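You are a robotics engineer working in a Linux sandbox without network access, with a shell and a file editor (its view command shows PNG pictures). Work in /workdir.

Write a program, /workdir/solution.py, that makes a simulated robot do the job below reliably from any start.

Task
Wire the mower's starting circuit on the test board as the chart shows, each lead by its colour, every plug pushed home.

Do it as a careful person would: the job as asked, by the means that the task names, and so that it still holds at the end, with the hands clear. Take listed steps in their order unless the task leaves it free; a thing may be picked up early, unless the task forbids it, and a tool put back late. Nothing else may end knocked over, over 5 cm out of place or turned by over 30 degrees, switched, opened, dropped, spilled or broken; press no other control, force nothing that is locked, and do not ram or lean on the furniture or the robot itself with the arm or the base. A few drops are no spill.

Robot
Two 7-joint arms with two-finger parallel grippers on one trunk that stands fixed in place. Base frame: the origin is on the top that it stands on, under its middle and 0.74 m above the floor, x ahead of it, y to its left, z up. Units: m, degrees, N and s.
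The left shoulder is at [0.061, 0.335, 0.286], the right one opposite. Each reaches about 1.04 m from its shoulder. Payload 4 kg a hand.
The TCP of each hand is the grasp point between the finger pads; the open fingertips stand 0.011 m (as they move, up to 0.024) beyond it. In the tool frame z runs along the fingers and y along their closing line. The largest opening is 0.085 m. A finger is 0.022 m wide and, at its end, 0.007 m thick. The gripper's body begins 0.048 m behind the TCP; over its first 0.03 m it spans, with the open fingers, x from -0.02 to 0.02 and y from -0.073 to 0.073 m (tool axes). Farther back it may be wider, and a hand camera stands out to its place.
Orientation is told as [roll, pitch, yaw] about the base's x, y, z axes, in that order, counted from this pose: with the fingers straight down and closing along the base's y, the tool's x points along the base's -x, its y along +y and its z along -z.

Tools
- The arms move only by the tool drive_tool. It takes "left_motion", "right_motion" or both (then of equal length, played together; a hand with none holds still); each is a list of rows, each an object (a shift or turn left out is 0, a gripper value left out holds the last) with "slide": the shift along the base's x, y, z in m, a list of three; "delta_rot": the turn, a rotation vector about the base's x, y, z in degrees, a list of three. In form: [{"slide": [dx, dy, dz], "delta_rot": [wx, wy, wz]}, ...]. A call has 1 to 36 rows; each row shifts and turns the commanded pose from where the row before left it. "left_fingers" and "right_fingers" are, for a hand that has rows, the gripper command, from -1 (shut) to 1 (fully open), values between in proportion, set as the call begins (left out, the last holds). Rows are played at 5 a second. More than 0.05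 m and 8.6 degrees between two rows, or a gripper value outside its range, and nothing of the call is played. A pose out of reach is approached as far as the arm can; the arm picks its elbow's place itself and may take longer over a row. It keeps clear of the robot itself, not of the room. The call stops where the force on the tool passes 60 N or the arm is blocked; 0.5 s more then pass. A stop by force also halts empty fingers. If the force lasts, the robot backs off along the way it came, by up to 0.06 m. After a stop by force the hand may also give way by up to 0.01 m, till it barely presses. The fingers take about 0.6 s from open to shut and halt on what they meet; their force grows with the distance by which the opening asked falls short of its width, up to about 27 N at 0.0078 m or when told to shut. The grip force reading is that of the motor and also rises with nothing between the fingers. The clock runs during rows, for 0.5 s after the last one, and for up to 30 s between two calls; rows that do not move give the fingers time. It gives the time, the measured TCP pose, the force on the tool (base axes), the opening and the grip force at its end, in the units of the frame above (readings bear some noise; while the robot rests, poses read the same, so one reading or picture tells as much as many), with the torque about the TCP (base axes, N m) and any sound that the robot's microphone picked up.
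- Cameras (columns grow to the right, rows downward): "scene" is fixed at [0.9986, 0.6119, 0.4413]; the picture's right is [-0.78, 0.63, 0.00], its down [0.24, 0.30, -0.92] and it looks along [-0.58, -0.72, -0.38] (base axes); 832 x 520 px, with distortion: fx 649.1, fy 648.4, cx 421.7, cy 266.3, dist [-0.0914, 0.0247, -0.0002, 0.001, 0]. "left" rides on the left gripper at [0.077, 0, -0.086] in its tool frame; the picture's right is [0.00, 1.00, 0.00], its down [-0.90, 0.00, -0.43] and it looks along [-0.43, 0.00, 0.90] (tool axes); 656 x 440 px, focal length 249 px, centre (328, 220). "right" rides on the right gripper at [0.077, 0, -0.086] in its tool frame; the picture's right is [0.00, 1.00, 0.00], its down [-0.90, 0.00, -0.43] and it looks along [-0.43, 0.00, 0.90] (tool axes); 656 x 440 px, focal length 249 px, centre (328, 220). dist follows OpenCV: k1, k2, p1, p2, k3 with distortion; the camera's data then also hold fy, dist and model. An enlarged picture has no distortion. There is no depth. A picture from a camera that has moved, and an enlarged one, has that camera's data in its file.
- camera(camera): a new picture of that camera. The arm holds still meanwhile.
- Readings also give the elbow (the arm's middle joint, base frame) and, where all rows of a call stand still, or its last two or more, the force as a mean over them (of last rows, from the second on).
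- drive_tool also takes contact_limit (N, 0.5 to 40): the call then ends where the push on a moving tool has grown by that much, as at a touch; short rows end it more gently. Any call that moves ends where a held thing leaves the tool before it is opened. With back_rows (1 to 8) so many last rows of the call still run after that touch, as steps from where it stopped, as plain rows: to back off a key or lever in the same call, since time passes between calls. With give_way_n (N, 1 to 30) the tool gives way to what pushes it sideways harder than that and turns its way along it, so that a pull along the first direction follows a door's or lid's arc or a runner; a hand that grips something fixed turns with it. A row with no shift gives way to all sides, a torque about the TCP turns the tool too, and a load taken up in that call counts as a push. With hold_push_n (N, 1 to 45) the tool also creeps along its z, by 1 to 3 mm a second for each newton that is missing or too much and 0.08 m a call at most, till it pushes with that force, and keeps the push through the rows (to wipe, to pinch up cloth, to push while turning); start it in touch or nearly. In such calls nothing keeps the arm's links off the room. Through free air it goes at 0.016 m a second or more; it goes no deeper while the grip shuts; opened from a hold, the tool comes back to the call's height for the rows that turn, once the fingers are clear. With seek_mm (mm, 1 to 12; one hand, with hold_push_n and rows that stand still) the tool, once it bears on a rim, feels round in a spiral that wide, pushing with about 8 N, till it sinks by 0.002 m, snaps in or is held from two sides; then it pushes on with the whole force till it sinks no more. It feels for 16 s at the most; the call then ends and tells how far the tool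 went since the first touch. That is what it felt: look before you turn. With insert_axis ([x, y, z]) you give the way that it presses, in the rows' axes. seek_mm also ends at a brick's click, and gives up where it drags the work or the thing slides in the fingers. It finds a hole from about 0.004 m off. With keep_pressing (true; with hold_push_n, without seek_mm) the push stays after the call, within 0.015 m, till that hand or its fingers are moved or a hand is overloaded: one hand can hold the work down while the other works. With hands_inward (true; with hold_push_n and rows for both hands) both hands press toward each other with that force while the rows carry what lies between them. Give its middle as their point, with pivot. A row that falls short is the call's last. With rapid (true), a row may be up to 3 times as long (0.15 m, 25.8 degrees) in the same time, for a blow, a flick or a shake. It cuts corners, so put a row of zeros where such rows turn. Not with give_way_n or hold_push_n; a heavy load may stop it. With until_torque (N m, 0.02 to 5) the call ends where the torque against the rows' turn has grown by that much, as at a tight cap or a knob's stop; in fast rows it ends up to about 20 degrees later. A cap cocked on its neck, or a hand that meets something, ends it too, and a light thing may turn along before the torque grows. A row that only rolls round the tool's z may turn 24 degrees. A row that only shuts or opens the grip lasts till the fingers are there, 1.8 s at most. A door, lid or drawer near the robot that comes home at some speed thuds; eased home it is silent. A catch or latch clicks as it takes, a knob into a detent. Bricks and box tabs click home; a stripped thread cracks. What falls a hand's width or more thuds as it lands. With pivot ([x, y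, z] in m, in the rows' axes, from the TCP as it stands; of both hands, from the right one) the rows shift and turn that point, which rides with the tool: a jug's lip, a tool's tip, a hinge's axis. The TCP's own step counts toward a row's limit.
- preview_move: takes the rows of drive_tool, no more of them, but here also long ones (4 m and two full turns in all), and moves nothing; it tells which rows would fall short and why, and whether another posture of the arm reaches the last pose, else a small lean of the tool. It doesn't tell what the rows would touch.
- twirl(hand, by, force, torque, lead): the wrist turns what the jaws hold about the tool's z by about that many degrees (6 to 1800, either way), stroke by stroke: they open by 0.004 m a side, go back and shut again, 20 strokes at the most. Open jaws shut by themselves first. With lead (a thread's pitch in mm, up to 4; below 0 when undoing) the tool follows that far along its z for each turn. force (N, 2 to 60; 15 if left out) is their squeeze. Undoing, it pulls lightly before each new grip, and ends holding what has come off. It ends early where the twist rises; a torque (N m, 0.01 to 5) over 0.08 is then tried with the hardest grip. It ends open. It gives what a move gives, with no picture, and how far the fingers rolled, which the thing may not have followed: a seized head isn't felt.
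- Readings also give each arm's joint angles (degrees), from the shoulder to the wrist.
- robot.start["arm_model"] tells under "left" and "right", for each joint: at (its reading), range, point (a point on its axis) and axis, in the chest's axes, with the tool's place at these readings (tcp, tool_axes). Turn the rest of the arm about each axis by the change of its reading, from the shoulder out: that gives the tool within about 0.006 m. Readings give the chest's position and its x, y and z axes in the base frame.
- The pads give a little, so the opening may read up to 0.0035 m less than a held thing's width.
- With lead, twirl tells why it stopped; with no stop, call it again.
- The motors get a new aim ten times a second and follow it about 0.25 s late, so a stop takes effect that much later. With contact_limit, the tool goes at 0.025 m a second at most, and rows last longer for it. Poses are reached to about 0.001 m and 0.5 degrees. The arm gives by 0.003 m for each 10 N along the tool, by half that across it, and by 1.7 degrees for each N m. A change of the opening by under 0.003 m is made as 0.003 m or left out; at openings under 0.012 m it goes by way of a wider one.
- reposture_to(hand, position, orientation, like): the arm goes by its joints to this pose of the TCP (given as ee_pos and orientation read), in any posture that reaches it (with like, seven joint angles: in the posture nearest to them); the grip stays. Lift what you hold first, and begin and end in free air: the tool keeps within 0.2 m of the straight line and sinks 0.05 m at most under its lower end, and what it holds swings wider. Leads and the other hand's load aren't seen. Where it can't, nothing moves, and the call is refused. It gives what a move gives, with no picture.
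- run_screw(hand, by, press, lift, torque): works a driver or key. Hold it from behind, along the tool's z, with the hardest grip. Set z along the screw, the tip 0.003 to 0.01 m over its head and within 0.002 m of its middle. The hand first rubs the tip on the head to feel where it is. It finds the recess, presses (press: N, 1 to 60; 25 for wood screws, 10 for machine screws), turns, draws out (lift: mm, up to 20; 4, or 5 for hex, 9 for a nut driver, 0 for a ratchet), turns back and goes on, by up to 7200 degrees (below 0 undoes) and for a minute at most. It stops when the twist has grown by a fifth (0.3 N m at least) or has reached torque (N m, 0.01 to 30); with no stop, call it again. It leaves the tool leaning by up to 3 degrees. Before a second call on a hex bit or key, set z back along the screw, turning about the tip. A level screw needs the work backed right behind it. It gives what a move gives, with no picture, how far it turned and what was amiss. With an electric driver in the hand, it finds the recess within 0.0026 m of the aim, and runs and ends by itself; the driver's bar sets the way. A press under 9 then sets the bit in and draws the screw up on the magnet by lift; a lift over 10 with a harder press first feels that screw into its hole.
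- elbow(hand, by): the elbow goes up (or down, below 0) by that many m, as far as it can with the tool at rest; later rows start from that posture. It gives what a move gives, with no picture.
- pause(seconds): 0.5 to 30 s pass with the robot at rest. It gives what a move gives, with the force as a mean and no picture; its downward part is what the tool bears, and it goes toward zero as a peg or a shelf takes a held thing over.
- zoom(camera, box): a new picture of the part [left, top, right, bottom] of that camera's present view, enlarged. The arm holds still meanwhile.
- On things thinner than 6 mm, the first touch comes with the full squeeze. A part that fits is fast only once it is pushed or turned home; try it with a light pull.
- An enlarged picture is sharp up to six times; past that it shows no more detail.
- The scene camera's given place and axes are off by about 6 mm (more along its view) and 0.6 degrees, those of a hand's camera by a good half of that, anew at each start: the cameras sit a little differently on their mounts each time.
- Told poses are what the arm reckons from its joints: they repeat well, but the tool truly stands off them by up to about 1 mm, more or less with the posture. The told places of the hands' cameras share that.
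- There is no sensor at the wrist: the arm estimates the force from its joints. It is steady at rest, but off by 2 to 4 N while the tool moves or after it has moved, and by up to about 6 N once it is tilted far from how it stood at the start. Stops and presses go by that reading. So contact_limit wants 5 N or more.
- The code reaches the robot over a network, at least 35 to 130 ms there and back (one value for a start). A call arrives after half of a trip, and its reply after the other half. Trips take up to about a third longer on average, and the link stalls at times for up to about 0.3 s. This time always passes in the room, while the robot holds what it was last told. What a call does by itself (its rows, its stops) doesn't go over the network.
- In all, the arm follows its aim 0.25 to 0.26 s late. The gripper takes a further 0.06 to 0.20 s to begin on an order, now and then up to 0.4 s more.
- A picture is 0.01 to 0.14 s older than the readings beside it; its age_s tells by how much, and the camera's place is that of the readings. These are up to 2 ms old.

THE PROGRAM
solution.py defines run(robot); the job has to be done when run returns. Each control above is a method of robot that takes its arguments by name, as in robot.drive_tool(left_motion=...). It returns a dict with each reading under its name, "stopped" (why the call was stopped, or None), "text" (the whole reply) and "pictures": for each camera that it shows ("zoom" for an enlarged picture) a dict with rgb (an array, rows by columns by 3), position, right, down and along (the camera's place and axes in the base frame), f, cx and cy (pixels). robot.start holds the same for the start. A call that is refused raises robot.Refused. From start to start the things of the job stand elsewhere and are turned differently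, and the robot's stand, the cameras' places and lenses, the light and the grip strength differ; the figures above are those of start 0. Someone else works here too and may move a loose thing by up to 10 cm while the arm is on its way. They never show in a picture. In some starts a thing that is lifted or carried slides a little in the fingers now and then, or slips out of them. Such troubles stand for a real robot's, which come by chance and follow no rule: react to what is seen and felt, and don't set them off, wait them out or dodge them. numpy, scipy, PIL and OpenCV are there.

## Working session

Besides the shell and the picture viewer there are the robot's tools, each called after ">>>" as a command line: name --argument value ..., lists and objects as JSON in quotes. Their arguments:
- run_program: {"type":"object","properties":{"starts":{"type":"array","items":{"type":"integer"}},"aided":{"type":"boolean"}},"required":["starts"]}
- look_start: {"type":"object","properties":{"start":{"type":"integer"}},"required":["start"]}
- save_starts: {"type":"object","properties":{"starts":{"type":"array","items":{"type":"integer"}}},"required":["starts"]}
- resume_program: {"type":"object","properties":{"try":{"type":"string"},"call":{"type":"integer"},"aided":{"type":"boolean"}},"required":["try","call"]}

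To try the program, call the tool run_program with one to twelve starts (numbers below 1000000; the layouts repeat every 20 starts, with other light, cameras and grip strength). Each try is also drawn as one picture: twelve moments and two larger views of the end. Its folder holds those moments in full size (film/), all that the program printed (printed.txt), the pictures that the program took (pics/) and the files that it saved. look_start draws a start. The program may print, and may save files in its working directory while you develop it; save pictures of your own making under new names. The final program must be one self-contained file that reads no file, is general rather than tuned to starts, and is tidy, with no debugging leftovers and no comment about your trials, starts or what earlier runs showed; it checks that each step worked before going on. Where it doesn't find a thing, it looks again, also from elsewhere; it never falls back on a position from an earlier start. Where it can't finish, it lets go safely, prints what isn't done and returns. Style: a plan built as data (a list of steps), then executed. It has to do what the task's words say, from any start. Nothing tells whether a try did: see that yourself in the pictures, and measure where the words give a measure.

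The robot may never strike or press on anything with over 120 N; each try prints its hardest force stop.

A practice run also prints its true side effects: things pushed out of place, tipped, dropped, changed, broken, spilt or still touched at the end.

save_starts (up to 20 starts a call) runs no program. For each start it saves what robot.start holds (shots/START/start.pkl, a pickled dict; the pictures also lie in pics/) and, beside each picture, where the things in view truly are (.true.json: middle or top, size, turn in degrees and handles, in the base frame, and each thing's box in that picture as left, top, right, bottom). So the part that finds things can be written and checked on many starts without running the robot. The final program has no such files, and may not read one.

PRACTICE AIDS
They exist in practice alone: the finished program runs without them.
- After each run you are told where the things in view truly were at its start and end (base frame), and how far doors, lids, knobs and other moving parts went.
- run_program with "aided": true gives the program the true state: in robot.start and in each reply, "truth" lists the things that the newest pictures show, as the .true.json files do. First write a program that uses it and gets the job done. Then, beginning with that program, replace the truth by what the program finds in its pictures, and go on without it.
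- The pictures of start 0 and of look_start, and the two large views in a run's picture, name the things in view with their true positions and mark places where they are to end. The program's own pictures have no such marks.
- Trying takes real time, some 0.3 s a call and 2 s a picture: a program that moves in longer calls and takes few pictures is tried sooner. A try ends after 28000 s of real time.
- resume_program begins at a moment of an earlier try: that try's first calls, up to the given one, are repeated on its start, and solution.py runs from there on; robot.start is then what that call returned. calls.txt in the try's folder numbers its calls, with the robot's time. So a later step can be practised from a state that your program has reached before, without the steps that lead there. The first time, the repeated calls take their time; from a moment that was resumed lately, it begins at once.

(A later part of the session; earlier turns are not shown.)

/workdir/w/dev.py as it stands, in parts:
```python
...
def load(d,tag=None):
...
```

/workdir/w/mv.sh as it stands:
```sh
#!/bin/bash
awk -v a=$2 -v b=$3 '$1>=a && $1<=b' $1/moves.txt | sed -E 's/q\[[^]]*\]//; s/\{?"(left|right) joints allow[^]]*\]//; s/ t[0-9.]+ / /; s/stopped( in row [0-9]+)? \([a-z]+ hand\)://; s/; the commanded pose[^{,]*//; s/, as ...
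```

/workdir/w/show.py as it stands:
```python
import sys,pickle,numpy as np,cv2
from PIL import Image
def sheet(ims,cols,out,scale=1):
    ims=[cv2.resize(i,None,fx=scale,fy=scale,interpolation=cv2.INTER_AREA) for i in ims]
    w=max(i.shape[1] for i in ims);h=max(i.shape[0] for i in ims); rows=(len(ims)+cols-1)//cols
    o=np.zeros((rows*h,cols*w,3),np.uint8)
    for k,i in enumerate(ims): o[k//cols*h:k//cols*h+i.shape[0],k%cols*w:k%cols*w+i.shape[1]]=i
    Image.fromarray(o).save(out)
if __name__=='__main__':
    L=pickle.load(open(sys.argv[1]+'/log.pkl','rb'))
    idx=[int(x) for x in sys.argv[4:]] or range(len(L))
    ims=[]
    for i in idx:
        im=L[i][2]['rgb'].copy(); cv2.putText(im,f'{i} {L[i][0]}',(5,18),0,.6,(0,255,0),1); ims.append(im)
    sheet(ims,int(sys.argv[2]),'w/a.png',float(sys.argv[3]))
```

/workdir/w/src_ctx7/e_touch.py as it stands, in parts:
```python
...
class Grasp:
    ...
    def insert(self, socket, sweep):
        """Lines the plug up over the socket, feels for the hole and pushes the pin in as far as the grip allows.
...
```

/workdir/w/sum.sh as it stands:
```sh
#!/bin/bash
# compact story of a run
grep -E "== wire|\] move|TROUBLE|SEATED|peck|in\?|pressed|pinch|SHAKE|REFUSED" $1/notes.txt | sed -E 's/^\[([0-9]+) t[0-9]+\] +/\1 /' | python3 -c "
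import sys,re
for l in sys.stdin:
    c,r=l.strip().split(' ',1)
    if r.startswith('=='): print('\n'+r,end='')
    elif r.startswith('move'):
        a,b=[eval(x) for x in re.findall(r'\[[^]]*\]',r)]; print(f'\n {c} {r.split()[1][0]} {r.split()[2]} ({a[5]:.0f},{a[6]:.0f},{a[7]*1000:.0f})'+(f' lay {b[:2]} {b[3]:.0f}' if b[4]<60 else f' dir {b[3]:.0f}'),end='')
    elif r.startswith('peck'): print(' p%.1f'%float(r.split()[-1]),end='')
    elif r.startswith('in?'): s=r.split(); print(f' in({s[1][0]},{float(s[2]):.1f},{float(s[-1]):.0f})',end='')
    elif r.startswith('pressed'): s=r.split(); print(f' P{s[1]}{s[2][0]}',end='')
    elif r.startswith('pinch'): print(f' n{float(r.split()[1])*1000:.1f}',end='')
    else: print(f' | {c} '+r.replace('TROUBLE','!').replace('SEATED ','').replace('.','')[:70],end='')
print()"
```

```bash
cd /workdir; cat src/b_vision2.py; sed -n 1,110p src/b_vision.py
```

```text
# ---- the table and the plugs -----------------------------------------------------------------

Plug = namedtuple("Plug", "score middle axis")  # the axis points to the pin


def likeness(rgb, colour):
    """How much each pixel looks like a lead of this colour; only differences between pixels mean anything."""
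    red, green, blue = np.moveaxis(np.log(rgb + 8), -1, 0)
    return {"red": red - np.maximum(green, blue), "yellow": np.minimum(red, green) - blue,
            "blue": blue - np.maximum(red, green - 0.4), "black": -np.maximum(red, np.maximum(green, blue))}[colour]


def raster(board, low, high, step):
    """Points where a plug's axis would lie, on the table or the board, between two corners in the
    board's frame; rows go along x, columns along y."""
    xs, ys = np.arange(low[0], high[0], step), np.arange(low[1], high[1], step)
    points = grid(xs, ys, [PLUG_RADIUS])
    for least, greatest, _ in BOARD_BOXES:
        points[box_distance(points[:, :2], least[:2], greatest[:2]) < 0, 2] = greatest[2] + PLUG_RADIUS
    return placed(board, points).reshape(len(xs), len(ys), 3)


def plug_evidence(image):
    """For a plug lying at each pixel with its pin down the rows: how well all its parts show, up to 1. A pixel is
    a millimetre; the layers are log red, green and blue, the likeness to the plug's colour and its lead over others."""
    def at(layer, along, aside=0):
        return np.roll(layer, (-along, -aside), (0, 1))

    def mean(layer, first, last, width=1):
        return at(cv2.blur(layer, (width, last - first + 1)), (first + last + 1) // 2)

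    def best(layer, width, length=1):
        return cv2.dilate(layer, np.ones((length, width)))

    def sides(layer, aside):
        return (at(layer, 0, aside) + at(layer, 0, -aside)) / 2

    def some(amount, scale):
        return np.tanh(np.maximum(amount, 0) / scale)

    def ridge(layer, aside):
        return layer - np.maximum(at(layer, 0, aside), at(layer, 0, -aside))

    def step(along, aside):
        return some(np.sqrt(sum((at(layer, along, aside) - at(layer, -along, -aside)) ** 2 for layer in image[:3])), 0.5)

    red, own, purity = image[0], image[3], image[4]
    metal = some(np.maximum(ridge(red, 3), 0.5 * ridge(-red, 3)), 0.25)
    cord, edge = some(ridge(own, 5), 0.2), step(0, 1)
    flank, body = best(mean(edge, -10, 13), 3), mean(own, -10, 13, 3)
    parts = [  # weight, evidence
        (4, mean(metal, 18, 26)),  # the pin
        (2, some(mean(own, 10, 14) - mean(own, 18, 23), 0.5)),
        (3, 1 - mean(best(metal, 3), 33, 39)),  # nothing beyond its tip
        (6, 1 - sides(mean(edge, 20, 30), 6)),  # nothing beside it
        (5, at(best(mean(step(1, 0), 0, 0, 11), 1, 3), 15)),  # the body's face
        (2, some(mean(best(own, 7), 11, 14) - sides(mean(own, 18, 22, 3), 5), 0.3)),
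        (4, np.sqrt(at(flank, 0, 6) * at(flank, 0, -6))),  # its flanks
        (2, some(best(body, 9) - sides(body, 11), 0.4)),  # its colour
        (5, some(mean(purity, -10, 13, 7) - 0.3, 0.4)),
        (4, best(mean(cord, -30, -22), 5)),  # the cord
        (4, mean(best(cord, 13), -44, -32))]
    return np.exp(sum(weight * np.log(0.1 + 0.9 * evidence) for weight, evidence in parts) / 20)


def spot_plugs(view, colour, points, allowed, count):
    """Plugs that seem to lie at the allowed points of a millimetre raster, the best first."""
    rgb = blurred(view.sample(blurred(view.rgb, max(0.3, 0.0004 * view.scale(points.mean((0, 1))))), view.project(points)), 0.5)
    foreign = np.max([likeness(rgb, name) for name in COLOURS if name not in (colour, "black")], 0)
    own = likeness(rgb, colour)
    layers = [*np.moveaxis(np.log(rgb + 12), -1, 0), own, 1.5 - 2 * foreign if colour == "black" else own - foreign]
    size, side = rgb.shape[1::-1], int(np.hypot(*rgb.shape[:2]))
    scores, yaws = np.zeros(rgb.shape[:2], np.float32), np.zeros(rgb.shape[:2])
    for yaw in range(0, 360, 6):
        turn = cv2.getRotationMatrix2D(np.divide(size, 2), -yaw, 1)
        turn[:, 2] += np.subtract(side, size) / 2
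        image = [cv2.warpAffine(layer, turn, (side, side), borderMode=cv2.BORDER_REPLICATE) for layer in layers]
        score = cv2.warpAffine(plug_evidence(image), turn, size, flags=cv2.INTER_LINEAR | cv2.WARP_INVERSE_MAP)
        yaws[score > scores], scores = yaw * DEG, np.maximum(score, scores)
    rows = np.dstack([points, yaws + bearing(points[1, 0] - points[0, 0]), scores * (allowed & view.shows(points))]).reshape(-1, 5)
    return [Plug(row[4], row[:3], heading(row[3])) for row in best_apart(rows, rows[:, 4], count, 0.011)]


def plug_outline(slant):
    """Points on the outline of a plug whose axis makes an angle of this cosine with the line of sight, as rows:
    along the axis, aside, toward the eye, the outward normal's share along and aside, and whether it is coloured."""
    rows = [(along, PLUG_RADIUS, 0, 0, 1, 1) for along in (-0.0105, -0.0088, -0.0055, -0.0025, *np.arange(0.001, 0.0145, 0.0019))]
    rows += [(along, 0.004 + (along + 0.013) * 0.156, 0, 0, 1, 1) for along in (-0.0145, -0.0162, -0.018, -0.0198)]
    rows += [(along, 0.0017, 0, 0, 1, 0) for along in (0.0175, 0.0195, 0.0215, 0.0235, 0.0255)]
    for end, along, radius, angles in ((1, PLUG_FACE, 0.0059, (25, 42, 55, 66)), (-1, -0.0123, 0.0057, (20, 33))):
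        for angle in np.radians(angles):
            rows.append((along, radius * np.cos(angle), end * np.sign(slant) * radius * np.sin(angle),
                         end * np.sin(angle), abs(slant) * np.cos(angle), 1))
    rows += [(PLUG_TIP - 0.0003, 0.0004, 0.0006 * np.sign(slant), 1, 0, 0)]
    rows = np.array(rows)
    lengthwise = np.sqrt(1 - slant ** 2)  # what lies before or behind the body doesn't stand out
    seen_at, bulge = rows[:, 0] * lengthwise, abs(slant) * np.sqrt(np.maximum(PLUG_RADIUS ** 2 - rows[:, 1] ** 2, 0))
    rows = rows[(rows[:, 1] > 0.0041) | (rows[:, 3] != 0) | (seen_at > PLUG_FACE * lengthwise + bulge + 0.0005)
                | (seen_at < -0.012 * lengthwise - bulge)]
    return np.concatenate([rows, rows * [1, -1, 1, 1, -1, 1]]).T


class PlugImage:
    """Tells how plugs of one colour, in poses near the expected one, fit the edges in a picture."""

    def __init__(self, view, colour, expected):
        self.view, self.outline = view, plug_outline(unit(expected.middle - view.eye) @ expected.axis)
        self.scale = view.scale(expected.middle)
        self.image, self.blurs = np.dstack([np.log(view.rgb + 12), likeness(view.rgb, colour)]), {}

    def edges(self, middles, axes):
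        """The pixels on the plugs' outlines and the outward normals there."""
        view, (along, aside, toward, ahead, outward, _) = self.view, self.outline[..., None]
        side = unit(np.cross(axes, middles - view.eye))[:, None]
        points = middles[:, None] + along * axes[:, None] + aside * side + toward * np.cross(axes[:, None], side)
        pixels = view.project(points)
        sideways = unit(view.project(points + 1e-3 * side) - pixels)
        forward = unit(view.project(points + 1e-3 * axes[:, None]) - pixels)
        return pixels, unit(ahead * forward + outward * sideways)

    def contrast(self, pixels, normals, reach):
        """How much the picture looks like the plug's edge at these pixels, across reach pixels to each side."""
        if reach not in self.blurs:
            self.blurs[reach] = blurred(self.image, 0.6 * reach)
        inner, outer = (self.view.sample(self.blurs[reach], pixels + side * reach * normals) for side in (-1, 1))
        edge = np.linalg.norm((inner - outer)[..., :3], axis=-1) / np.sqrt(3)
        return np.where(self.outline[5], (inner - outer)[..., 3] + 0.3 * edge, 2 * edge) * self.view.inside(pixels, reach)

    def scores(self, middles, axes, probe):
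        """Scores up to 1 from the contrast across the outlines, taken probe metres to each side."""
        contrast = self.contrast(*self.edges(middles, axes), round(max(probe * self.scale, 1.0), 1))
        return (contrast / (np.abs(contrast) + 0.35)).mean(-1)

    def trace(self, middle, axis):
        """Where the edges near this plug's outline lie exactly: pixels, normals and how far to trust each."""
        pixels, normals = (part[0] for part in self.edges(middle[None], axis[None]))
        offsets = np.linspace(-1, 1, 41)[:, None] * max(2.5, 0.0005 * self.scale)
        contrast = self.contrast(pixels + offsets[..., None] * normals, normals, 1.2)
        peak, height = contrast.argmax(0), contrast.max(0)
        weight = np.maximum(contrast - 0.6 * height, 0) * (np.abs(offsets - offsets[peak, 0]) < 2)
        offset = (weight * offsets).sum(0) / (weight.sum(0) + 1e-9)
        trust = np.clip(height / 0.3 - 0.3, 0, 1) * (peak > 0) * (peak < 40)
        return pixels + offset[:, None] * normals, normals, trust


def fit_plug(views, colour, expected, frame, spread):
    """The plug near the expected one that fits the pictures best, with a score up to 1. spread tells how
    far it may be off: along the frame's three axes, and turned toward its second and third."""
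    images, random = [PlugImage(view, colour, expected) for view in views], np.random.default_rng(0)
    mean, cover = np.zeros(5), np.eye(5)

    def plugs(x):
        x = np.atleast_2d(x) * spread
        return expected.middle + x[:, :3] @ frame.T, unit(expected.axis + x[:, 3:] @ frame[:, 1:].T)

    def sunk(x):
        """How many millimetres the plugs would reach into the table."""
        middles, axes = plugs(x)
        return 1000 * np.maximum(PLUG_RADIUS - 0.001 + 0.013 * np.abs(axes[:, 2]) - middles[:, 2], 0)

    def scores(x, probe):
        return np.mean([image.scores(*plugs(x), probe) for image in images], 0) - 0.005 * sunk(x) ** 2

    def residuals(x):
        misses = np.concatenate([((image.edges(*plugs(x))[0][0] - pixels) * normals).sum(-1) * trust / 0.8
                                 for image, (pixels, normals, trust) in zip(images, traces)])
        return np.r_[x, sunk(x), misses / (1 + misses ** 2) ** 0.35]

    for probe in np.repeat([0.0012, 0.0005], 4):
        tries = random.multivariate_normal(mean, cover, 400)
        elite = tries[np.argsort(0.004 * (tries ** 2).sum(1) - scores(tries, probe))[:32]]
        mean, cover = elite.mean(0), 1.5 * np.cov(elite.T) + 0.1 * cover
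    for _ in range(2):
        traces = [image.trace(*(part[0] for part in plugs(mean))) for image in images]
        mean = least_squares(residuals, mean, max_nfev=12).x
    return Plug(scores(mean, 0.0006)[0], *(part[0] for part in plugs(mean)))


PLUG_RINGS = np.array([  # circles round a plug: how far along it, radius, and how surely an edge shows there or doesn't
    (0.015, 0.0059, 2), (-0.001, 0.006, 0.7), (-0.004, 0.006, 0.7), (-0.007, 0.006, 0.7), (-0.012, 0.006, 1.5),
    (-0.013, 0.005, 1), (-0.013, 0.004, 1), (-0.021, 0.0027, 1), (-0.021, 0.002, 0.5), (0.003, 0.006, -1),
    (0.007, 0.006, -1), (0.011, 0.006, -1), (-0.0098, 0.006, -1), (-0.0157, 0.0036, -1), (-0.0183, 0.0031, -1)])


def fit_held(view, colour, expected, side):
    """The plug between fingers that close along side, as its rings show near the expected one; with a score,
    which is over 1 for a clear fit."""
    image, random = np.dstack([np.log(view.rgb + 12), likeness(view.rgb, colour)]), np.random.default_rng(0)
    near = np.cross(expected.axis, side)
    near *= np.sign(near @ (view.eye - expected.middle))
    sight = unit(np.cross(side, np.cross(expected.middle - view.eye, side)))
    frame, arc = np.array([sight, np.cross(side, sight), side]), np.radians(np.linspace(-54, 54, 15))[:, None]
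    (along, radius, weights), scale = PLUG_RINGS.T[..., None, None], view.scale(expected.middle)
    onward = view.project(expected.middle + 0.01 * expected.axis) - view.project(expected.middle)

    def plugs(x):
        """Middles, axes and directions to the near side, for shifts along the frame and turns in the fingers."""
        cos, sin = np.cos(x[:, 3:]), np.sin(x[:, 3:])
        return expected.middle + x[:, :3] @ frame, cos * expected.axis + sin * near, cos * near - sin * expected.axis

    def merits(x, blur):
        middles, axes, nears = (part[:, None, None] for part in plugs(x))
        pixels = view.project(middles + along * axes + radius * (np.cos(arc) * nears + np.sin(arc) * side))
        normals = unit(np.gradient(pixels, axis=2))[..., ::-1] * [-1, 1]
        normals *= np.sign(normals[0, 0, 7] @ onward)
        smooth = blurred(image, max(0.7, blur * scale))
        slopes = sum(view.sample(cv2.Sobel(smooth, -1, 1 - k, k), pixels) * normals[..., k, None] for k in (0, 1))
        slopes = slopes.reshape(len(x), -1, 3, 5, 4).mean(3) * max(0.7, blur * scale) / 6
        edges, face = np.linalg.norm(slopes[..., :3], axis=-1), -slopes[:, 0, :, 3] * (colour != "black")
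        return ((edges / (edges + 0.03) * weights[..., 0]).sum((1, 2)) / 15 + 0.3 * (face / (np.abs(face) + 0.03)).mean(1)
                - 0.03 * np.log1p((x / [0.0015, 0.0025, 0.0008, 6 * DEG]) ** 2).sum(1))

    tries, finds = grid([0], span(0.006, 0.0002), [0], span(18 * DEG, 0.75 * DEG)), []
    for row in best_apart(np.c_[tries[:, 1], 0.018 * tries[:, 3], tries], merits(tries, 0.00017), 6, 0.0007):
        x = row[2:]
        for size, blur in ((1, 0.00014), (0.6, 0.0001), (0.4, 0.00007), (0.2, 0.00007)):
            others = np.r_[[x], x + size * random.normal(size=(250, 4)) * [0.002, 0.0002, 0.0005, 0.8 * DEG]]
            merit = merits(others, blur)
            x = others[merit.argmax()]
        finds.append((merit.max(), *x))
    score, *x = max(finds)
    return Plug(score, *(part[0] for part in plugs(np.array([x]))[:2]))


def spot_near(view, colour, board, place, reach, count):
    """Plugs that seem to lie within reach of the place, the best first."""
    near = relative(board, place)[:2]
    points = raster(board, near - reach - 0.046, near + reach + 0.046, 0.001)
    return spot_plugs(view, colour, points, np.linalg.norm((points - place)[..., :2], axis=-1) < reach, count)


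def plug_ends(plug):
    return plug.middle + np.outer([-0.022, PLUG_TIP], plug.axis)


class Table:
    """A map of where the table was last seen bare."""

    CORNER, STEP = np.array([0.45, 0.75]), 0.003

    def __init__(self, board):
        self.board, self.points = board, raster(board, -self.CORNER, self.CORNER, self.STEP)
        self.points[..., 2] = 0
        self.bare = np.zeros(self.points.shape[:2], bool)
        self.leads = {colour: self.bare.copy() for colour in COLOURS}

    def update(self, view, seen):
        """Takes in a picture from above; seen tells at which of the map's points nothing stands in its way."""
        rgb = view.sample(blurred(view.rgb, 0.6), view.project(self.points))
        logs = np.log(rgb + 8)
        tint = logs[..., [0, 2]] - logs[..., 1:2]
        grey = seen & (np.abs(tint[..., 0] - tint[..., 1]) < 0.45)
        if grey.sum() < 500:
            return
        tint -= np.median(tint[grey], 0)
        rough = cv2.morphologyEx(logs[..., 1], cv2.MORPH_GRADIENT, np.ones((3, 3))) > 0.35
        plain = (np.abs(tint[..., 0] - tint[..., 1]) < 0.45) & (np.abs(tint) < 0.33).all(-1)
        self.bare[seen] = (plain & ~rough)[seen]
        for colour in COLOURS:
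            thin = cv2.morphologyEx(likeness(rgb, colour), cv2.MORPH_TOPHAT, np.ones((7, 7))) > 0.3
            if colour == "black":
                thin &= np.abs(tint).max(-1) < 0.33
            self.leads[colour][seen] = (distance_transform_edt(~thin) <= 2)[seen]

    def joined(self, free):
        """The parts of this free area that reach to the board."""
        _, parts = cv2.connectedComponents(cv2.erode(free.astype(np.uint8), np.ones((3, 3))))
        beside_board = np.unique(parts[box_distance(relative(self.board, self.points), *BOARD_BOXES[0][:2]) < 0.06])
        return np.isin(parts, beside_board[beside_board > 0])

    def depth_in(self, area, points):
        """How far inside this area of the map each point lies."""
        cells = (relative(self.board, points)[..., :2] + self.CORNER) / self.STEP
        return map_coordinates(distance_transform_edt(np.pad(area, 1)), np.moveaxis(cells, -1, 0) + 1, order=1) * self.STEP

    def free_round(self, points, colour):
        """How far from each point the table is bare, but for the lead of this colour."""
        return self.depth_in(self.joined(self.bare | self.leads[colour]), points) + self.STEP

    def inland(self, points):
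        """How far each point lies from the table's edges."""
        top = self.joined(cv2.morphologyEx(self.bare.astype(np.uint8), cv2.MORPH_OPEN, np.ones((9, 9))))
        hull = cv2.convexHull(cv2.findNonZero(top.astype(np.uint8)))
        return self.depth_in(cv2.fillConvexPoly(np.zeros(self.bare.shape, np.uint8), hull, 1), points)
# ---------------------------------------------------------------------------------------------
# Pictures
# ---------------------------------------------------------------------------------------------

class View:
    """A picture with its camera. mount is the camera's error: a shift and a turn in its own axes."""

    def __init__(self, picture, mount=np.zeros(6)):
        self.picture, self.cover = picture, None
        self.rgb = np.asarray(picture["rgb"], np.float32)
        self.size = np.array(self.rgb.shape[1::-1])
        self.focal = np.array([picture["f"], picture.get("fy", picture["f"])])
        self.centre = np.array([picture["cx"], picture["cy"]])
        self.radial = picture["dist"][:2] if "dist" in picture else None
        self.remount(mount)

    def remount(self, mount):
        axes = np.array([self.picture[name] for name in ("right", "down", "along")], float)
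        self.eye = self.picture["position"] + mount[:3] @ axes
        self.axes = Rotation.from_rotvec(mount[3:]).as_matrix().T @ axes
        return self

    def project(self, points):
        local = (points - self.eye) @ self.axes.T
        flat = local[..., :2] / np.maximum(local[..., 2:], 1e-3)
        if self.radial is not None:
            r2 = np.minimum((flat ** 2).sum(-1, keepdims=True), 1.5)
            flat = flat * (1 + self.radial[0] * r2 + self.radial[1] * r2 ** 2)
        return flat * self.focal + self.centre

    def scale(self, point):
        """Pixels to the metre at this point."""
        return self.focal[0] / ((point - self.eye) @ self.axes[2])

    def inside(self, pixels, border=2):
        return ((pixels > border) & (pixels < self.size - border)).all(-1)

    def sample(self, image, pixels):
        """The image's values at these pixels, interpolated."""
        flat = pixels.reshape(-1, 2).astype(np.float32) - 0.5
        count = len(flat)
        flat = np.resize(flat, (count // 4096 + 1, 4096, 2))
        values = cv2.remap(image, flat, None, cv2.INTER_LINEAR, borderMode=cv2.BORDER_REPLICATE)
        return values.reshape((-1,) + image.shape[2:])[:count].reshape(pixels.shape[:-1] + image.shape[2:])

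    def shows(self, points):
        """Which points lie in the picture and not behind the robot's own parts."""
        pixels = self.project(points)
        if self.cover is None:
            return self.inside(pixels)
        return self.inside(pixels) & (self.sample(self.cover, pixels) > (points - self.eye) @ self.axes[2])

    def cover_with(self, balls):
        """Notes how far the camera sees at each pixel, with these balls (x, y, z, radius) in its way."""
        self.cover = np.full(self.rgb.shape[:2], 9, np.float32)
        depths = (balls[:, :3] - self.eye) @ self.axes[2]
        for i in np.argsort(-depths):
            if depths[i] > balls[i, 3] + 0.01:
                size = int(self.focal[0] * balls[i, 3] / depths[i] * 1.15) + 2
                cv2.circle(self.cover, tuple(int(c) for c in self.project(balls[i, :3])), size, float(depths[i]), -1)


def blurred(image, sigma):
    return cv2.GaussianBlur(np.asarray(image, np.float32), (0, 0), sigma)


def correlation(samples, pattern):
    """Normalised correlation along the last axis."""
    return (unit(samples - samples.mean(-1, keepdims=True)) * unit(pattern - pattern.mean())).sum(-1)


def best_apart(poses, scores, count, apart=0.06):
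    """The best few poses that lie apart from one another."""
    scores, best = scores.copy(), []
    while len(best) < count and scores.max() > -np.inf:
        best.append(poses[scores.argmax()])
        scores[np.linalg.norm(poses[:, :2] - best[-1][:2], axis=1) < apart] = -np.inf
    return best


# ---- the board -------------------------------------------------------------------------------

LOOKS = {  # brightness, yellowness
    "table": (0.8, 0.0), "wood": (0.8, 0.55), "dark": (0.0, 0.0), "brass": (0.8, 1.0), "grey": (0.6, -0.1)}


def board_surface(step):
    """Points on the board's parts and on the table round it, with how they look."""
    points, looks = [], []
    for low, high, material in [((-0.135, -0.24, -0.001), (0.135, 0.24, 0.0), "table")] + BOARD_BOXES:
        ticks = [np.linspace(a, b, 2 * max(1, round((b - a) / step)) + 1)[1::2] for a, b in zip(low, high)]
        faces = [(2, high[2])]
        if high[2] > 0.02:
            faces += [(axis, side[axis]) for axis in (0, 1) for side in (low, high)]
        for axis, level in faces:
            face = grid(*[[level] if i == axis else ticks[i] for i in range(3)])
            points.append(face)
            looks += [LOOKS[material]] * len(face)
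    return np.concatenate(points), np.array(looks)


def guess_board(view, count=4):
    """Likely poses of the board in a picture from afar, the best first, each with its score."""
    _, green, blue = np.moveaxis(view.rgb, -1, 0)
    maps = np.dstack([np.minimum(np.log(view.rgb.max(-1) + 15), np.log(np.median(view.rgb.max(-1)) + 15)),
                      (green - blue) / (green + blue + 20)])

    def scores(poses, near, step, blur):
        points, looks = board_surface(step)
        seen = ~hidden_by_board(near, view.eye, placed(near, points))
```

```bash
cd /workdir; ls runs | tail -15; w/sum.sh runs/025_start414; cat runs/025_start414/printed.txt | head -20
```

```text
023_start402
023_start403
023_start407
023_start408
023_start409
023_start412
024_start401
025_start413
025_start414
025_start415
025_start416
025_start418
025_start419
026_start416
027_start416

== wire the yellow lead
 77 r 2.8 (0,0,0) lay [0.352, -0.179] 15
 142 r 2.1 (0,180,0) lay [0.373, -0.579] -90
 180 l 2.8 (0,180,0) lay [0.312, -0.199] 114 | 189 ! its plug lies askew
 189 r 1.6 (23,180,0) dir 60 p4.7 P10- in(T,9.9,0) P22s n6.8 n7.1 n7.5 n7.5 n7.5 n11.6 | 251 switch START [ 0 -0  0]
 255 r 2.9 (-40,180,0) lay [0.392, -0.379] 89 | 272 SHAKE True None | 277 ! the fingers shut to 00027 m, which isn't a plug alone
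 281 r 2.8 (15,180,0) dir -30 | 289 ! its plug lies askew
 289 r 1.9 (23,180,0) dir -0 p6.1 in(T,6.2,1) P22s n6.8 n7.5 n7.5 n7.5 n11.6 | 339 solenoid COIL [0 0 0]
== wire the red lead
 345 r 1.1 (30,180,0) dir 15 p7.8 in(T,5.9,0) P22- n6.8 P32s n7.5 n7.5 n11.6 | 398 battery + [0 0 4]
 403 r 1.2 (30,180,0) dir 0 p-1.4 p1.8 P10- in(T,8.4,1) P22s n7.1 n7.5 n8.2 n7.5 n7.5 n11.9 | 467 solenoid IN [0 0 0]
== wire the blue lead
 502 l 1.4 (30,180,0) dir 45 p4.4 P10- in(T,8.7,1) P22- n7.1 P32s n6.8 n6.8 n6.8 n7.1 n7.1 n11.6 | 570 solenoid OUT [0 0 0]
 589 l 3.7 (-40,180,0) lay [0.292, -0.219] 30 | 595 ! its plug lies askew
 595 l 3.2 (-40,180,0) lay [0.292, -0.219] 30 | 601 ! its plug lies askew
 601 l 3.3 (-40,180,0) lay [0.292, -0.219] 30
 629 l 2.6 (23,180,5) dir 60 p-1.4 p-0.6 p-1.1 p-0.3 p-0.2 p-0.7 p-1.4 p-1.6 p-1.5 p3.0 P10- p-1.6 p-1.2 p-1.5 p-1.3 | 741 SHAKE True None | 746 ! the hole of motor + wasn't found
 750 l 3.3 (15,180,7) dir 60 | 756 ! its plug lies askew
 756 l 3 (30,180,4) dir 60 p3.1 P10- in(T,8.8,2) n8.2 P32- n7.5 P42- n11.9 | 811 motor + [ 0 -1  6]
 811 r 0.1 (60,180,0) dir 270 n7.5 P32s n2.4 | 844 ! no loose plug of it was found | 866 ! no loose plug of it was found
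 866 l 3.2 (23,180,0) lay [0.292, -0.059] 30 | 890 SHAKE True None | 892 ! the left arm didn't get there | 929 ! no loose plug of it was found | 929 ! it took too many attempts
== wire the black lead
 934 r 1 (30,180,0) dir 30 p8.4 in(T,8.8,10) p8.7 in(T,8.8,1) P22s n6.8 n7.1 n7.1 n7.5 n7.5 n11.9 | 995 battery - [0 0 0]
 1000 r 0.6 (23,180,0) dir -0 p3.7 P10- in(T,8.4,0) P22s n7.1 n7.5 n7.5 n8.2 n11.6 | 1050 motor - [0 0 0]
 1095 r 3.3 (48,0,0) dir -15 p7.4 in(T,7.4,0) n3.1 P32- n3.1 P42- n6.1 n6.8 n6.8 n6.8 n7.1 n7.1 n11.6 p1.3 P10- in(T,8.1,1) P22s n6.5 n6.5 n6.5 n6.8 n6.8 n10.9 | 1222 motor + [0 0 0] | 1237 ! no way was found to handle its plug
TROUBLE in wire the blue lead it took too many attempts
aborted in wire the blue lead
plugged 7 doubted {} failures [1, 0, 6, 0]
```

```bash
cd /workdir; awk '{c=substr($1,2)+0} c>=629 && c<=935' runs/025_start414/notes.txt | grep -vE "load|settle|prior|option" | cut -c1-190 | head -120
```

```text
[629 t1099]    found blue TRUE 0.78 0.83 0.67 [0.066, 0.259, 0.006] 63 1.4
[629 t1099] move left 2.6 [0.278, -0.24, 0.006, 63.0, 4.0, 23.0, 180.0, 0.0045000000000000005] [0.266, -0.447, 0.074, 60.0, 90.0, 23.0, 180.0, 0.0045000000000000005]
[635 t1110] close [0.73, 0.72] 0.63 [-0.678  -0.2738  2.9769]
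[635 t1110]    lying 0.63 err(along,y,w) [-0.9  0.3  1.2] tilt 81.0 true tilt 82 yaw 139.0 z 0.007
[637 t1115]    gap mm 0.32
[640 t1118]    held 1.18 err(along,y,w) [-2.   0.5  1.2] tilt 82.0 true tilt 82 yaw 140.0 z 0.047
[649 t1131]    held 1.17 err(along,y,w) [-3.3 -0.4  0.5] tilt 0.1 true tilt 1 yaw 91.0 z 0.088
[650 t1131] socket 0.82 [ 0.3634 -1.5886  0.5693]
[653 t1137] peck [0. 0. 0.] depth -1.39
[655 t1138]    held 1.23 err(along,y,w) [-1.3  0.4  1. ] tilt 3.1 true tilt 4 yaw 90.0 z 0.082
[657 t1142] peck [0. 0. 0.] depth -0.5557
[659 t1144]    held 1.26 err(along,y,w) [-2.   0.8  1.1] tilt 2.9 true tilt 4 yaw 89.0 z 0.081
[662 t1150] peck [-0.7948 -1.3886  0.    ] depth -1.085
[664 t1151]    held 1.22 err(along,y,w) [-1.4  0.8  0.8] tilt 0.8 true tilt 2 yaw 88.0 z 0.082
[668 t1157] peck [0.7948 1.3886 0.    ] depth -0.3244
[670 t1158]    held 1.17 err(along,y,w) [-1.2  0.   0.5] tilt 0.8 true tilt 2 yaw 88.0 z 0.082
[672 t1162] peck [-1.3015  0.7458 -0.0019] depth -0.2296
[674 t1163]    held 1.19 err(along,y,w) [-1.2 -0.2  0.6] tilt 1.9 true tilt 3 yaw 88.0 z 0.082
[677 t1169] peck [ 1.3015 -0.7458  0.0019] depth -0.7339
[679 t1170]    held 1.18 err(along,y,w) [-1.8 -0.2  1.2] tilt 1.8 true tilt 3 yaw 87.0 z 0.082
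[684 t1180]    held 1.16 err(along,y,w) [-0.9  0.5  0.7] tilt 0.0 true tilt 1 yaw 87.0 z 0.088
[685 t1180] socket 0.83 [-0.6921  0.1333  0.1525]
[688 t1186] peck [-1.5896 -2.7773  0.    ] depth -1.415
[690 t1187]    held 1.13 err(along,y,w) [-2.2  0.1  1.1] tilt 1.5 true tilt 3 yaw 87.0 z 0.081
[694 t1193] peck [1.5896 2.7773 0.    ] depth -1.584
[696 t1194]    held 1.15 err(along,y,w) [-1.5 -0.2  0.9] tilt 1.6 true tilt 3 yaw 87.0 z 0.082
[698 t1198] peck [-2.3691 -0.717  -0.0022] depth -1.541
[700 t1199]    held 1.15 err(along,y,w) [-1.4  0.3  1.1] tilt 0.1 true tilt 2 yaw 87.0 z 0.082
[702 t1205] peck [2.3691 0.717  0.0022] depth 3.015
[706 t1213]    pressed 10 - [-0.9 -0.7 -0.8]
[708 t1215]    held 1.11 err(along,y,w) [-2.2  0.8  0.7] tilt 1.8 true tilt 1 yaw 86.0 z 0.08
[712 t1221] peck [ 0.5808 -2.4074  0.0022] depth -1.554
[714 t1222]    held 1.14 err(along,y,w) [-1.   0.3 -0.4] tilt 1.4 true tilt 3 yaw 86.0 z 0.082
[716 t1226] peck [-0.5808  2.4074 -0.0022] depth -1.218
[718 t1227]    held 1.1 err(along,y,w) [-1.3 -0.1  0.7] tilt 0.3 true tilt 2 yaw 86.0 z 0.082
[722 t1234] peck [-2.3844 -4.1659  0.    ] depth -1.507
[724 t1235]    held 1.14 err(along,y,w) [-0.8  0.2  0.4] tilt 0.3 true tilt 2 yaw 86.0 z 0.082
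[726 t1239] peck [2.3844 4.1659 0.    ] depth -1.311
[728 t1240]    held 1.18 err(along,y,w) [-0.8 -0.7  0.2] tilt 1.0 true tilt 2 yaw 86.0 z 0.082
[741 t1266] SHAKE True None
[746 t1275] TROUBLE the hole of motor + wasn't found
[750 t1278]    found blue TRUE 0.75 0.78 0.66 [0.067, 0.26, 0.006] 62 0.8
[750 t1278] move left 3.3 [0.279, -0.239, 0.006, 55.0, -1.0, 15.0, 180.0, 0.007] [0.266, -0.447, 0.074, 60.0, 90.0, 15.0, 180.0, 0.007]
[756 t1287] close [0.81, 0.78] 0.65 [-0.1895 -0.8752  2.8463]
[756 t1287]    lying 0.65 err(along,y,w) [-1.2 -0.1  1.3] tilt 81.9 true tilt 84 yaw 140.0 z 0.007
[756 t1287] TROUBLE its plug lies askew
[756 t1287] move left 3 [0.279, -0.239, 0.009, 62.0, 8.0, 30.0, 180.0, 0.0035] [0.266, -0.447, 0.074, 60.0, 90.0, 30.0, 180.0, 0.0035]
[762 t1296] close [0.77, 0.76] 0.67 [ 0.9628  1.6459 -2.2179]
[762 t1296]    lying 0.67 err(along,y,w) [ 0.9 -0.  -0.5] tilt 84.1 true tilt 84 yaw 140.0 z 0.007
[764 t1301]    gap mm -0.1017
[767 t1305]    held 1.22 err(along,y,w) [ 2.1  0.6 -0.9] tilt 84.7 true tilt 85 yaw 138.0 z 0.047
[776 t1318]    held 1.24 err(along,y,w) [ 1.4 -0.1 -0.6] tilt 0.7 true tilt 1 yaw 82.0 z 0.091
[777 t1318] socket 0.76 [-0.0341 -0.2087  0.0727]
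[781 t1324] peck [0. 0. 0.] depth 3.088
[784 t1331]    pressed 10 - [-1.5  0.9 -0.5]
[785 t1331]    held 1.22 err(along,y,w) [ 0.7  0.6 -1. ] tilt 2.3 true tilt 2 yaw 80.0 z 0.069
[785 t1331]    in? True 8.78 2.259
[789 t1337]    pinch 0.0082
[795 t1355]    pressed 32 - [0.1 1.8 1.7]
[798 t1359]    pinch 0.0075
[804 t1374]    pressed 42 - [-0.5  5.2  1.1]
[808 t1379]    pinch 0.0119
[808 t1379] SCAN left 26 1 [11.9]
[811 t1387] SEATED motor + [ 0. -1.  6.]
[811 t1387] move right 0.1 [0.266, -0.447, 0.081, 270.0, 90.0, 60.0, 180.0, 0.0] [0.266, -0.447, 0.081, 270.0, 90.0, 60.0, 180.0, 0.0]
[821 t1414]    pinch 0.0075
[823 t1418]    pressed 32 snap [-1.8  0.7  0.6]
[826 t1422]    pinch 0.0024
[844 t1452] TROUBLE no loose plug of it was found
[863 t1487]    found blue FALSE 0.63 0.61 0.44 [-0.116, 0.061, 0.006] -84 131.1
[864 t1487]    found blue FALSE 0.61 0.61 0.41 [-0.125, 0.002, 0.006] 83 172.7
[865 t1487]    found blue FALSE 0.61 0.62 0.42 [-0.111, 0.109, 0.006] 72 99
[866 t1487]    found blue FALSE 0.54 0.54 0.35 [-0.118, 0.017, 0.006] 76 158.5
[866 t1487] TROUBLE no loose plug of it was found
[866 t1487] move left 3.2 [0.156, -0.354, 0.087, 60.0, 90.0, 23.0, 180.0, 0.0] [0.292, -0.059, 0.006, 30.0, 0.0, 23.0, 180.0, 0.0]
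[879 t1542]    held 1.29 err(along,y,w) [-0.1  0.8 -0.9] tilt 1.8 true tilt 2 yaw 48.0 z 0.123
[890 t1569] SHAKE True None
[892 t1574] TROUBLE the left arm didn't get there
[913 t1609]    found blue FALSE 0.55 0.57 0.28 [-0.026, 0.149, 0.018] -123 132.6
[929 t1643] TROUBLE no loose plug of it was found
[929 t1643] TROUBLE it took too many attempts
[929 t1643] took 1485 s real
[929 t1643] == wire the black lead
[933 t1649]    found black TRUE 0.84 0.82 0.55 [0.148, -0.31, 0.006] 0 0.7
[934 t1649]    found black TRUE 0.8 0.82 0.53 [0.151, -0.259, 0.006] -1 0.4
[934 t1649] move right 1 [0.365, -0.758, 0.006, -1.0, -2.0, 30.0, 180.0, 0.0] [0.161, -0.669, 0.12, 30.0, 90.0, 30.0, 180.0, 0.0]
```

```bash
cd /workdir; python3 - <<'E'
import sys; sys.path.insert(0,'w')
from dev import *
L=load('runs/025_start414')
print([(e['call'],e['tag'][:20]) for e in L if 629<=e['call']<=935])
E
```

```text
[(629, 'confirm/search'), (633, 'look_closely'), (635, 'look_closely'), (640, 'measure'), (649, 'measure'), (650, 'sight_hole/enter'), (655, 'measure'), (659, 'measure'), (664, 'measure'), (670, 'measure'), (674, 'measure'), (679, 'measure'), (684, 'measure'), (685, 'sight_hole/enter'), (690, 'measure'), (696, 'measure'), (700, 'measure'), (708, 'measure'), (714, 'measure'), (718, 'measure'), (724, 'measure'), (728, 'measure'), (748, 'search/locate'), (749, 'search/locate'), (750, 'confirm/search'), (754, 'look_closely'), (756, 'look_closely'), (760, 'look_closely'), (762, 'look_closely'), (767, 'measure'), (776, 'measure'), (777, 'sight_hole/enter'), (785, 'measure'), (811, 'dev_seated/advance'), (830, 'search/locate'), (831, 'search/locate'), (833, 'search/locate'), (834, 'search/locate'), (835, 'search/locate'), (836, 'search/locate'), (837, 'search/locate'), (840, 'search/locate'),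 (841, 'search/locate'), (842, 'search/locate'), (843, 'search/locate'), (844, 'search/locate'), (847, 'search/locate'), (848, 'search/locate'), (852, 'search/locate'), (853, 'search/locate'), (854, 'search/locate'), (855, 'search/locate'), (856, 'search/locate'), (858, 'search/locate'), (859, 'search/locate'), (860, 'search/locate'), (861, 'search/locate'), (862, 'search/locate'), (863, 'confirm/search'), (864, 'confirm/search'), (865, 'confirm/search'), (866, 'confirm/search'), (879, 'measure'), (898, 'search/locate'), (899, 'search/locate'), (901, 'search/locate'), (902, 'search/locate'), (903, 'search/locate'), (904, 'search/locate'), (905, 'search/locate'), (908, 'search/locate'), (909, 'search/locate'), (910, 'search/locate'), (911, 'search/locate'), (912, 'search/locate'), (913, 'confirm/search'), (916, 'search/locate'), (917, 'search/locate'), (918, 'search/locate'), (921, 'search/locate'), (922, 'search/locate'), (923, 'search/locate'), (924, 'search/locate'), (925, 'search/locate'), (927, 'search/locate'), (928, 'search/locate'), (929, 'search/locate'), (931, 'search/locate'), (932, 'search/locate'), (933, 'confirm/search'), (934, 'confirm/search')]
```

```bash
cd /workdir; python3 w/dev.py runs/025_start414 3 0.8 649 650 655 684 685 708 776 777 785; w/mv.sh runs/025_start414 646 664 200
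```

```text
646 repos left [0.2748, -0.4243, 0.1774] [-0.3, 54.6, 60.4] F[-0.6, -0.1, 2.0] op 0.0119 34.5  [ 0.  0.  1. -0. -0.  1.  0.]  
647 repos left [0.2759, -0.4284, 0.1232] [-0.4, 66.9, 59.8] F[-1.2, -0.2, 1.1] op 0.0119 35.1  [ 1.  0.  3. -0. -2.  2. -0.]  
648 drive left [0.2776, -0.429, 0.1086] [-0.2, 68.5, 60.0] F[-1.6, -0.9, 2.3] op 0.0119 35.0    }
651 drive left [0.2764, -0.4291, 0.0962] [0.2, 68.5, 60.3] F[-0.6, 0.6, 2.4] op 0.0119 35.3    }
652 drive left [0.2771, -0.4303, 0.098] [0.1, 68.4, 60.2] F[0.6, 1.1, 1.2] op 0.0119 34.5    }
653 drive left [0.2768, -0.4311, 0.0962] [0.2, 68.7, 60.2] F[0.1, 1.1, 3.0] op 0.0119 34.5    the force on the tool changed by as much as was asked, as far along as the tool got , 'stopped in row 12 (
654 drive left [0.277, -0.4298, 0.1012] [0.8, 68.0, 60.7] F[-0.1, 0.4, 1.4] op 0.0119 34.8    }
656 drive left [0.2775, -0.4297, 0.0973] [-0.5, 71.2, 59.5] F[0.4, 1.4, 2.6] op 0.0119 34.9    }
657 drive left [0.277, -0.4303, 0.0946] [-0.8, 71.6, 59.2] F[-0.8, 1.4, 2.7] op 0.0116 34.5    the force on the tool changed by as much as was asked, as far along as the tool got , 'stopped in row 12 
658 drive left [0.2767, -0.4303, 0.0997] [-0.3, 71.2, 59.7] F[0.0, 1.3, 1.8] op 0.0116 34.5    }
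660 drive left [0.2773, -0.4307, 0.0962] [0.7, 74.1, 60.7] F[-0.7, 0.7, 3.6] op 0.0116 35.2    }
661 drive left [0.2765, -0.4315, 0.0958] [-0.7, 74.3, 59.3] F[-0.5, 0.7, 3.3] op 0.0116 34.3    }
662 drive left [0.2762, -0.4317, 0.0941] [-1.0, 74.3, 58.9] F[-0.1, -1.2, 3.3] op 0.0116 34.9    the force on the tool changed by as much as was asked, as far along as the tool got , 'stopped in row 1
663 drive left [0.2759, -0.4309, 0.0987] [-0.9, 74.3, 59.0] F[0.1, -0.2, 1.2] op 0.0116 34.6    }
```

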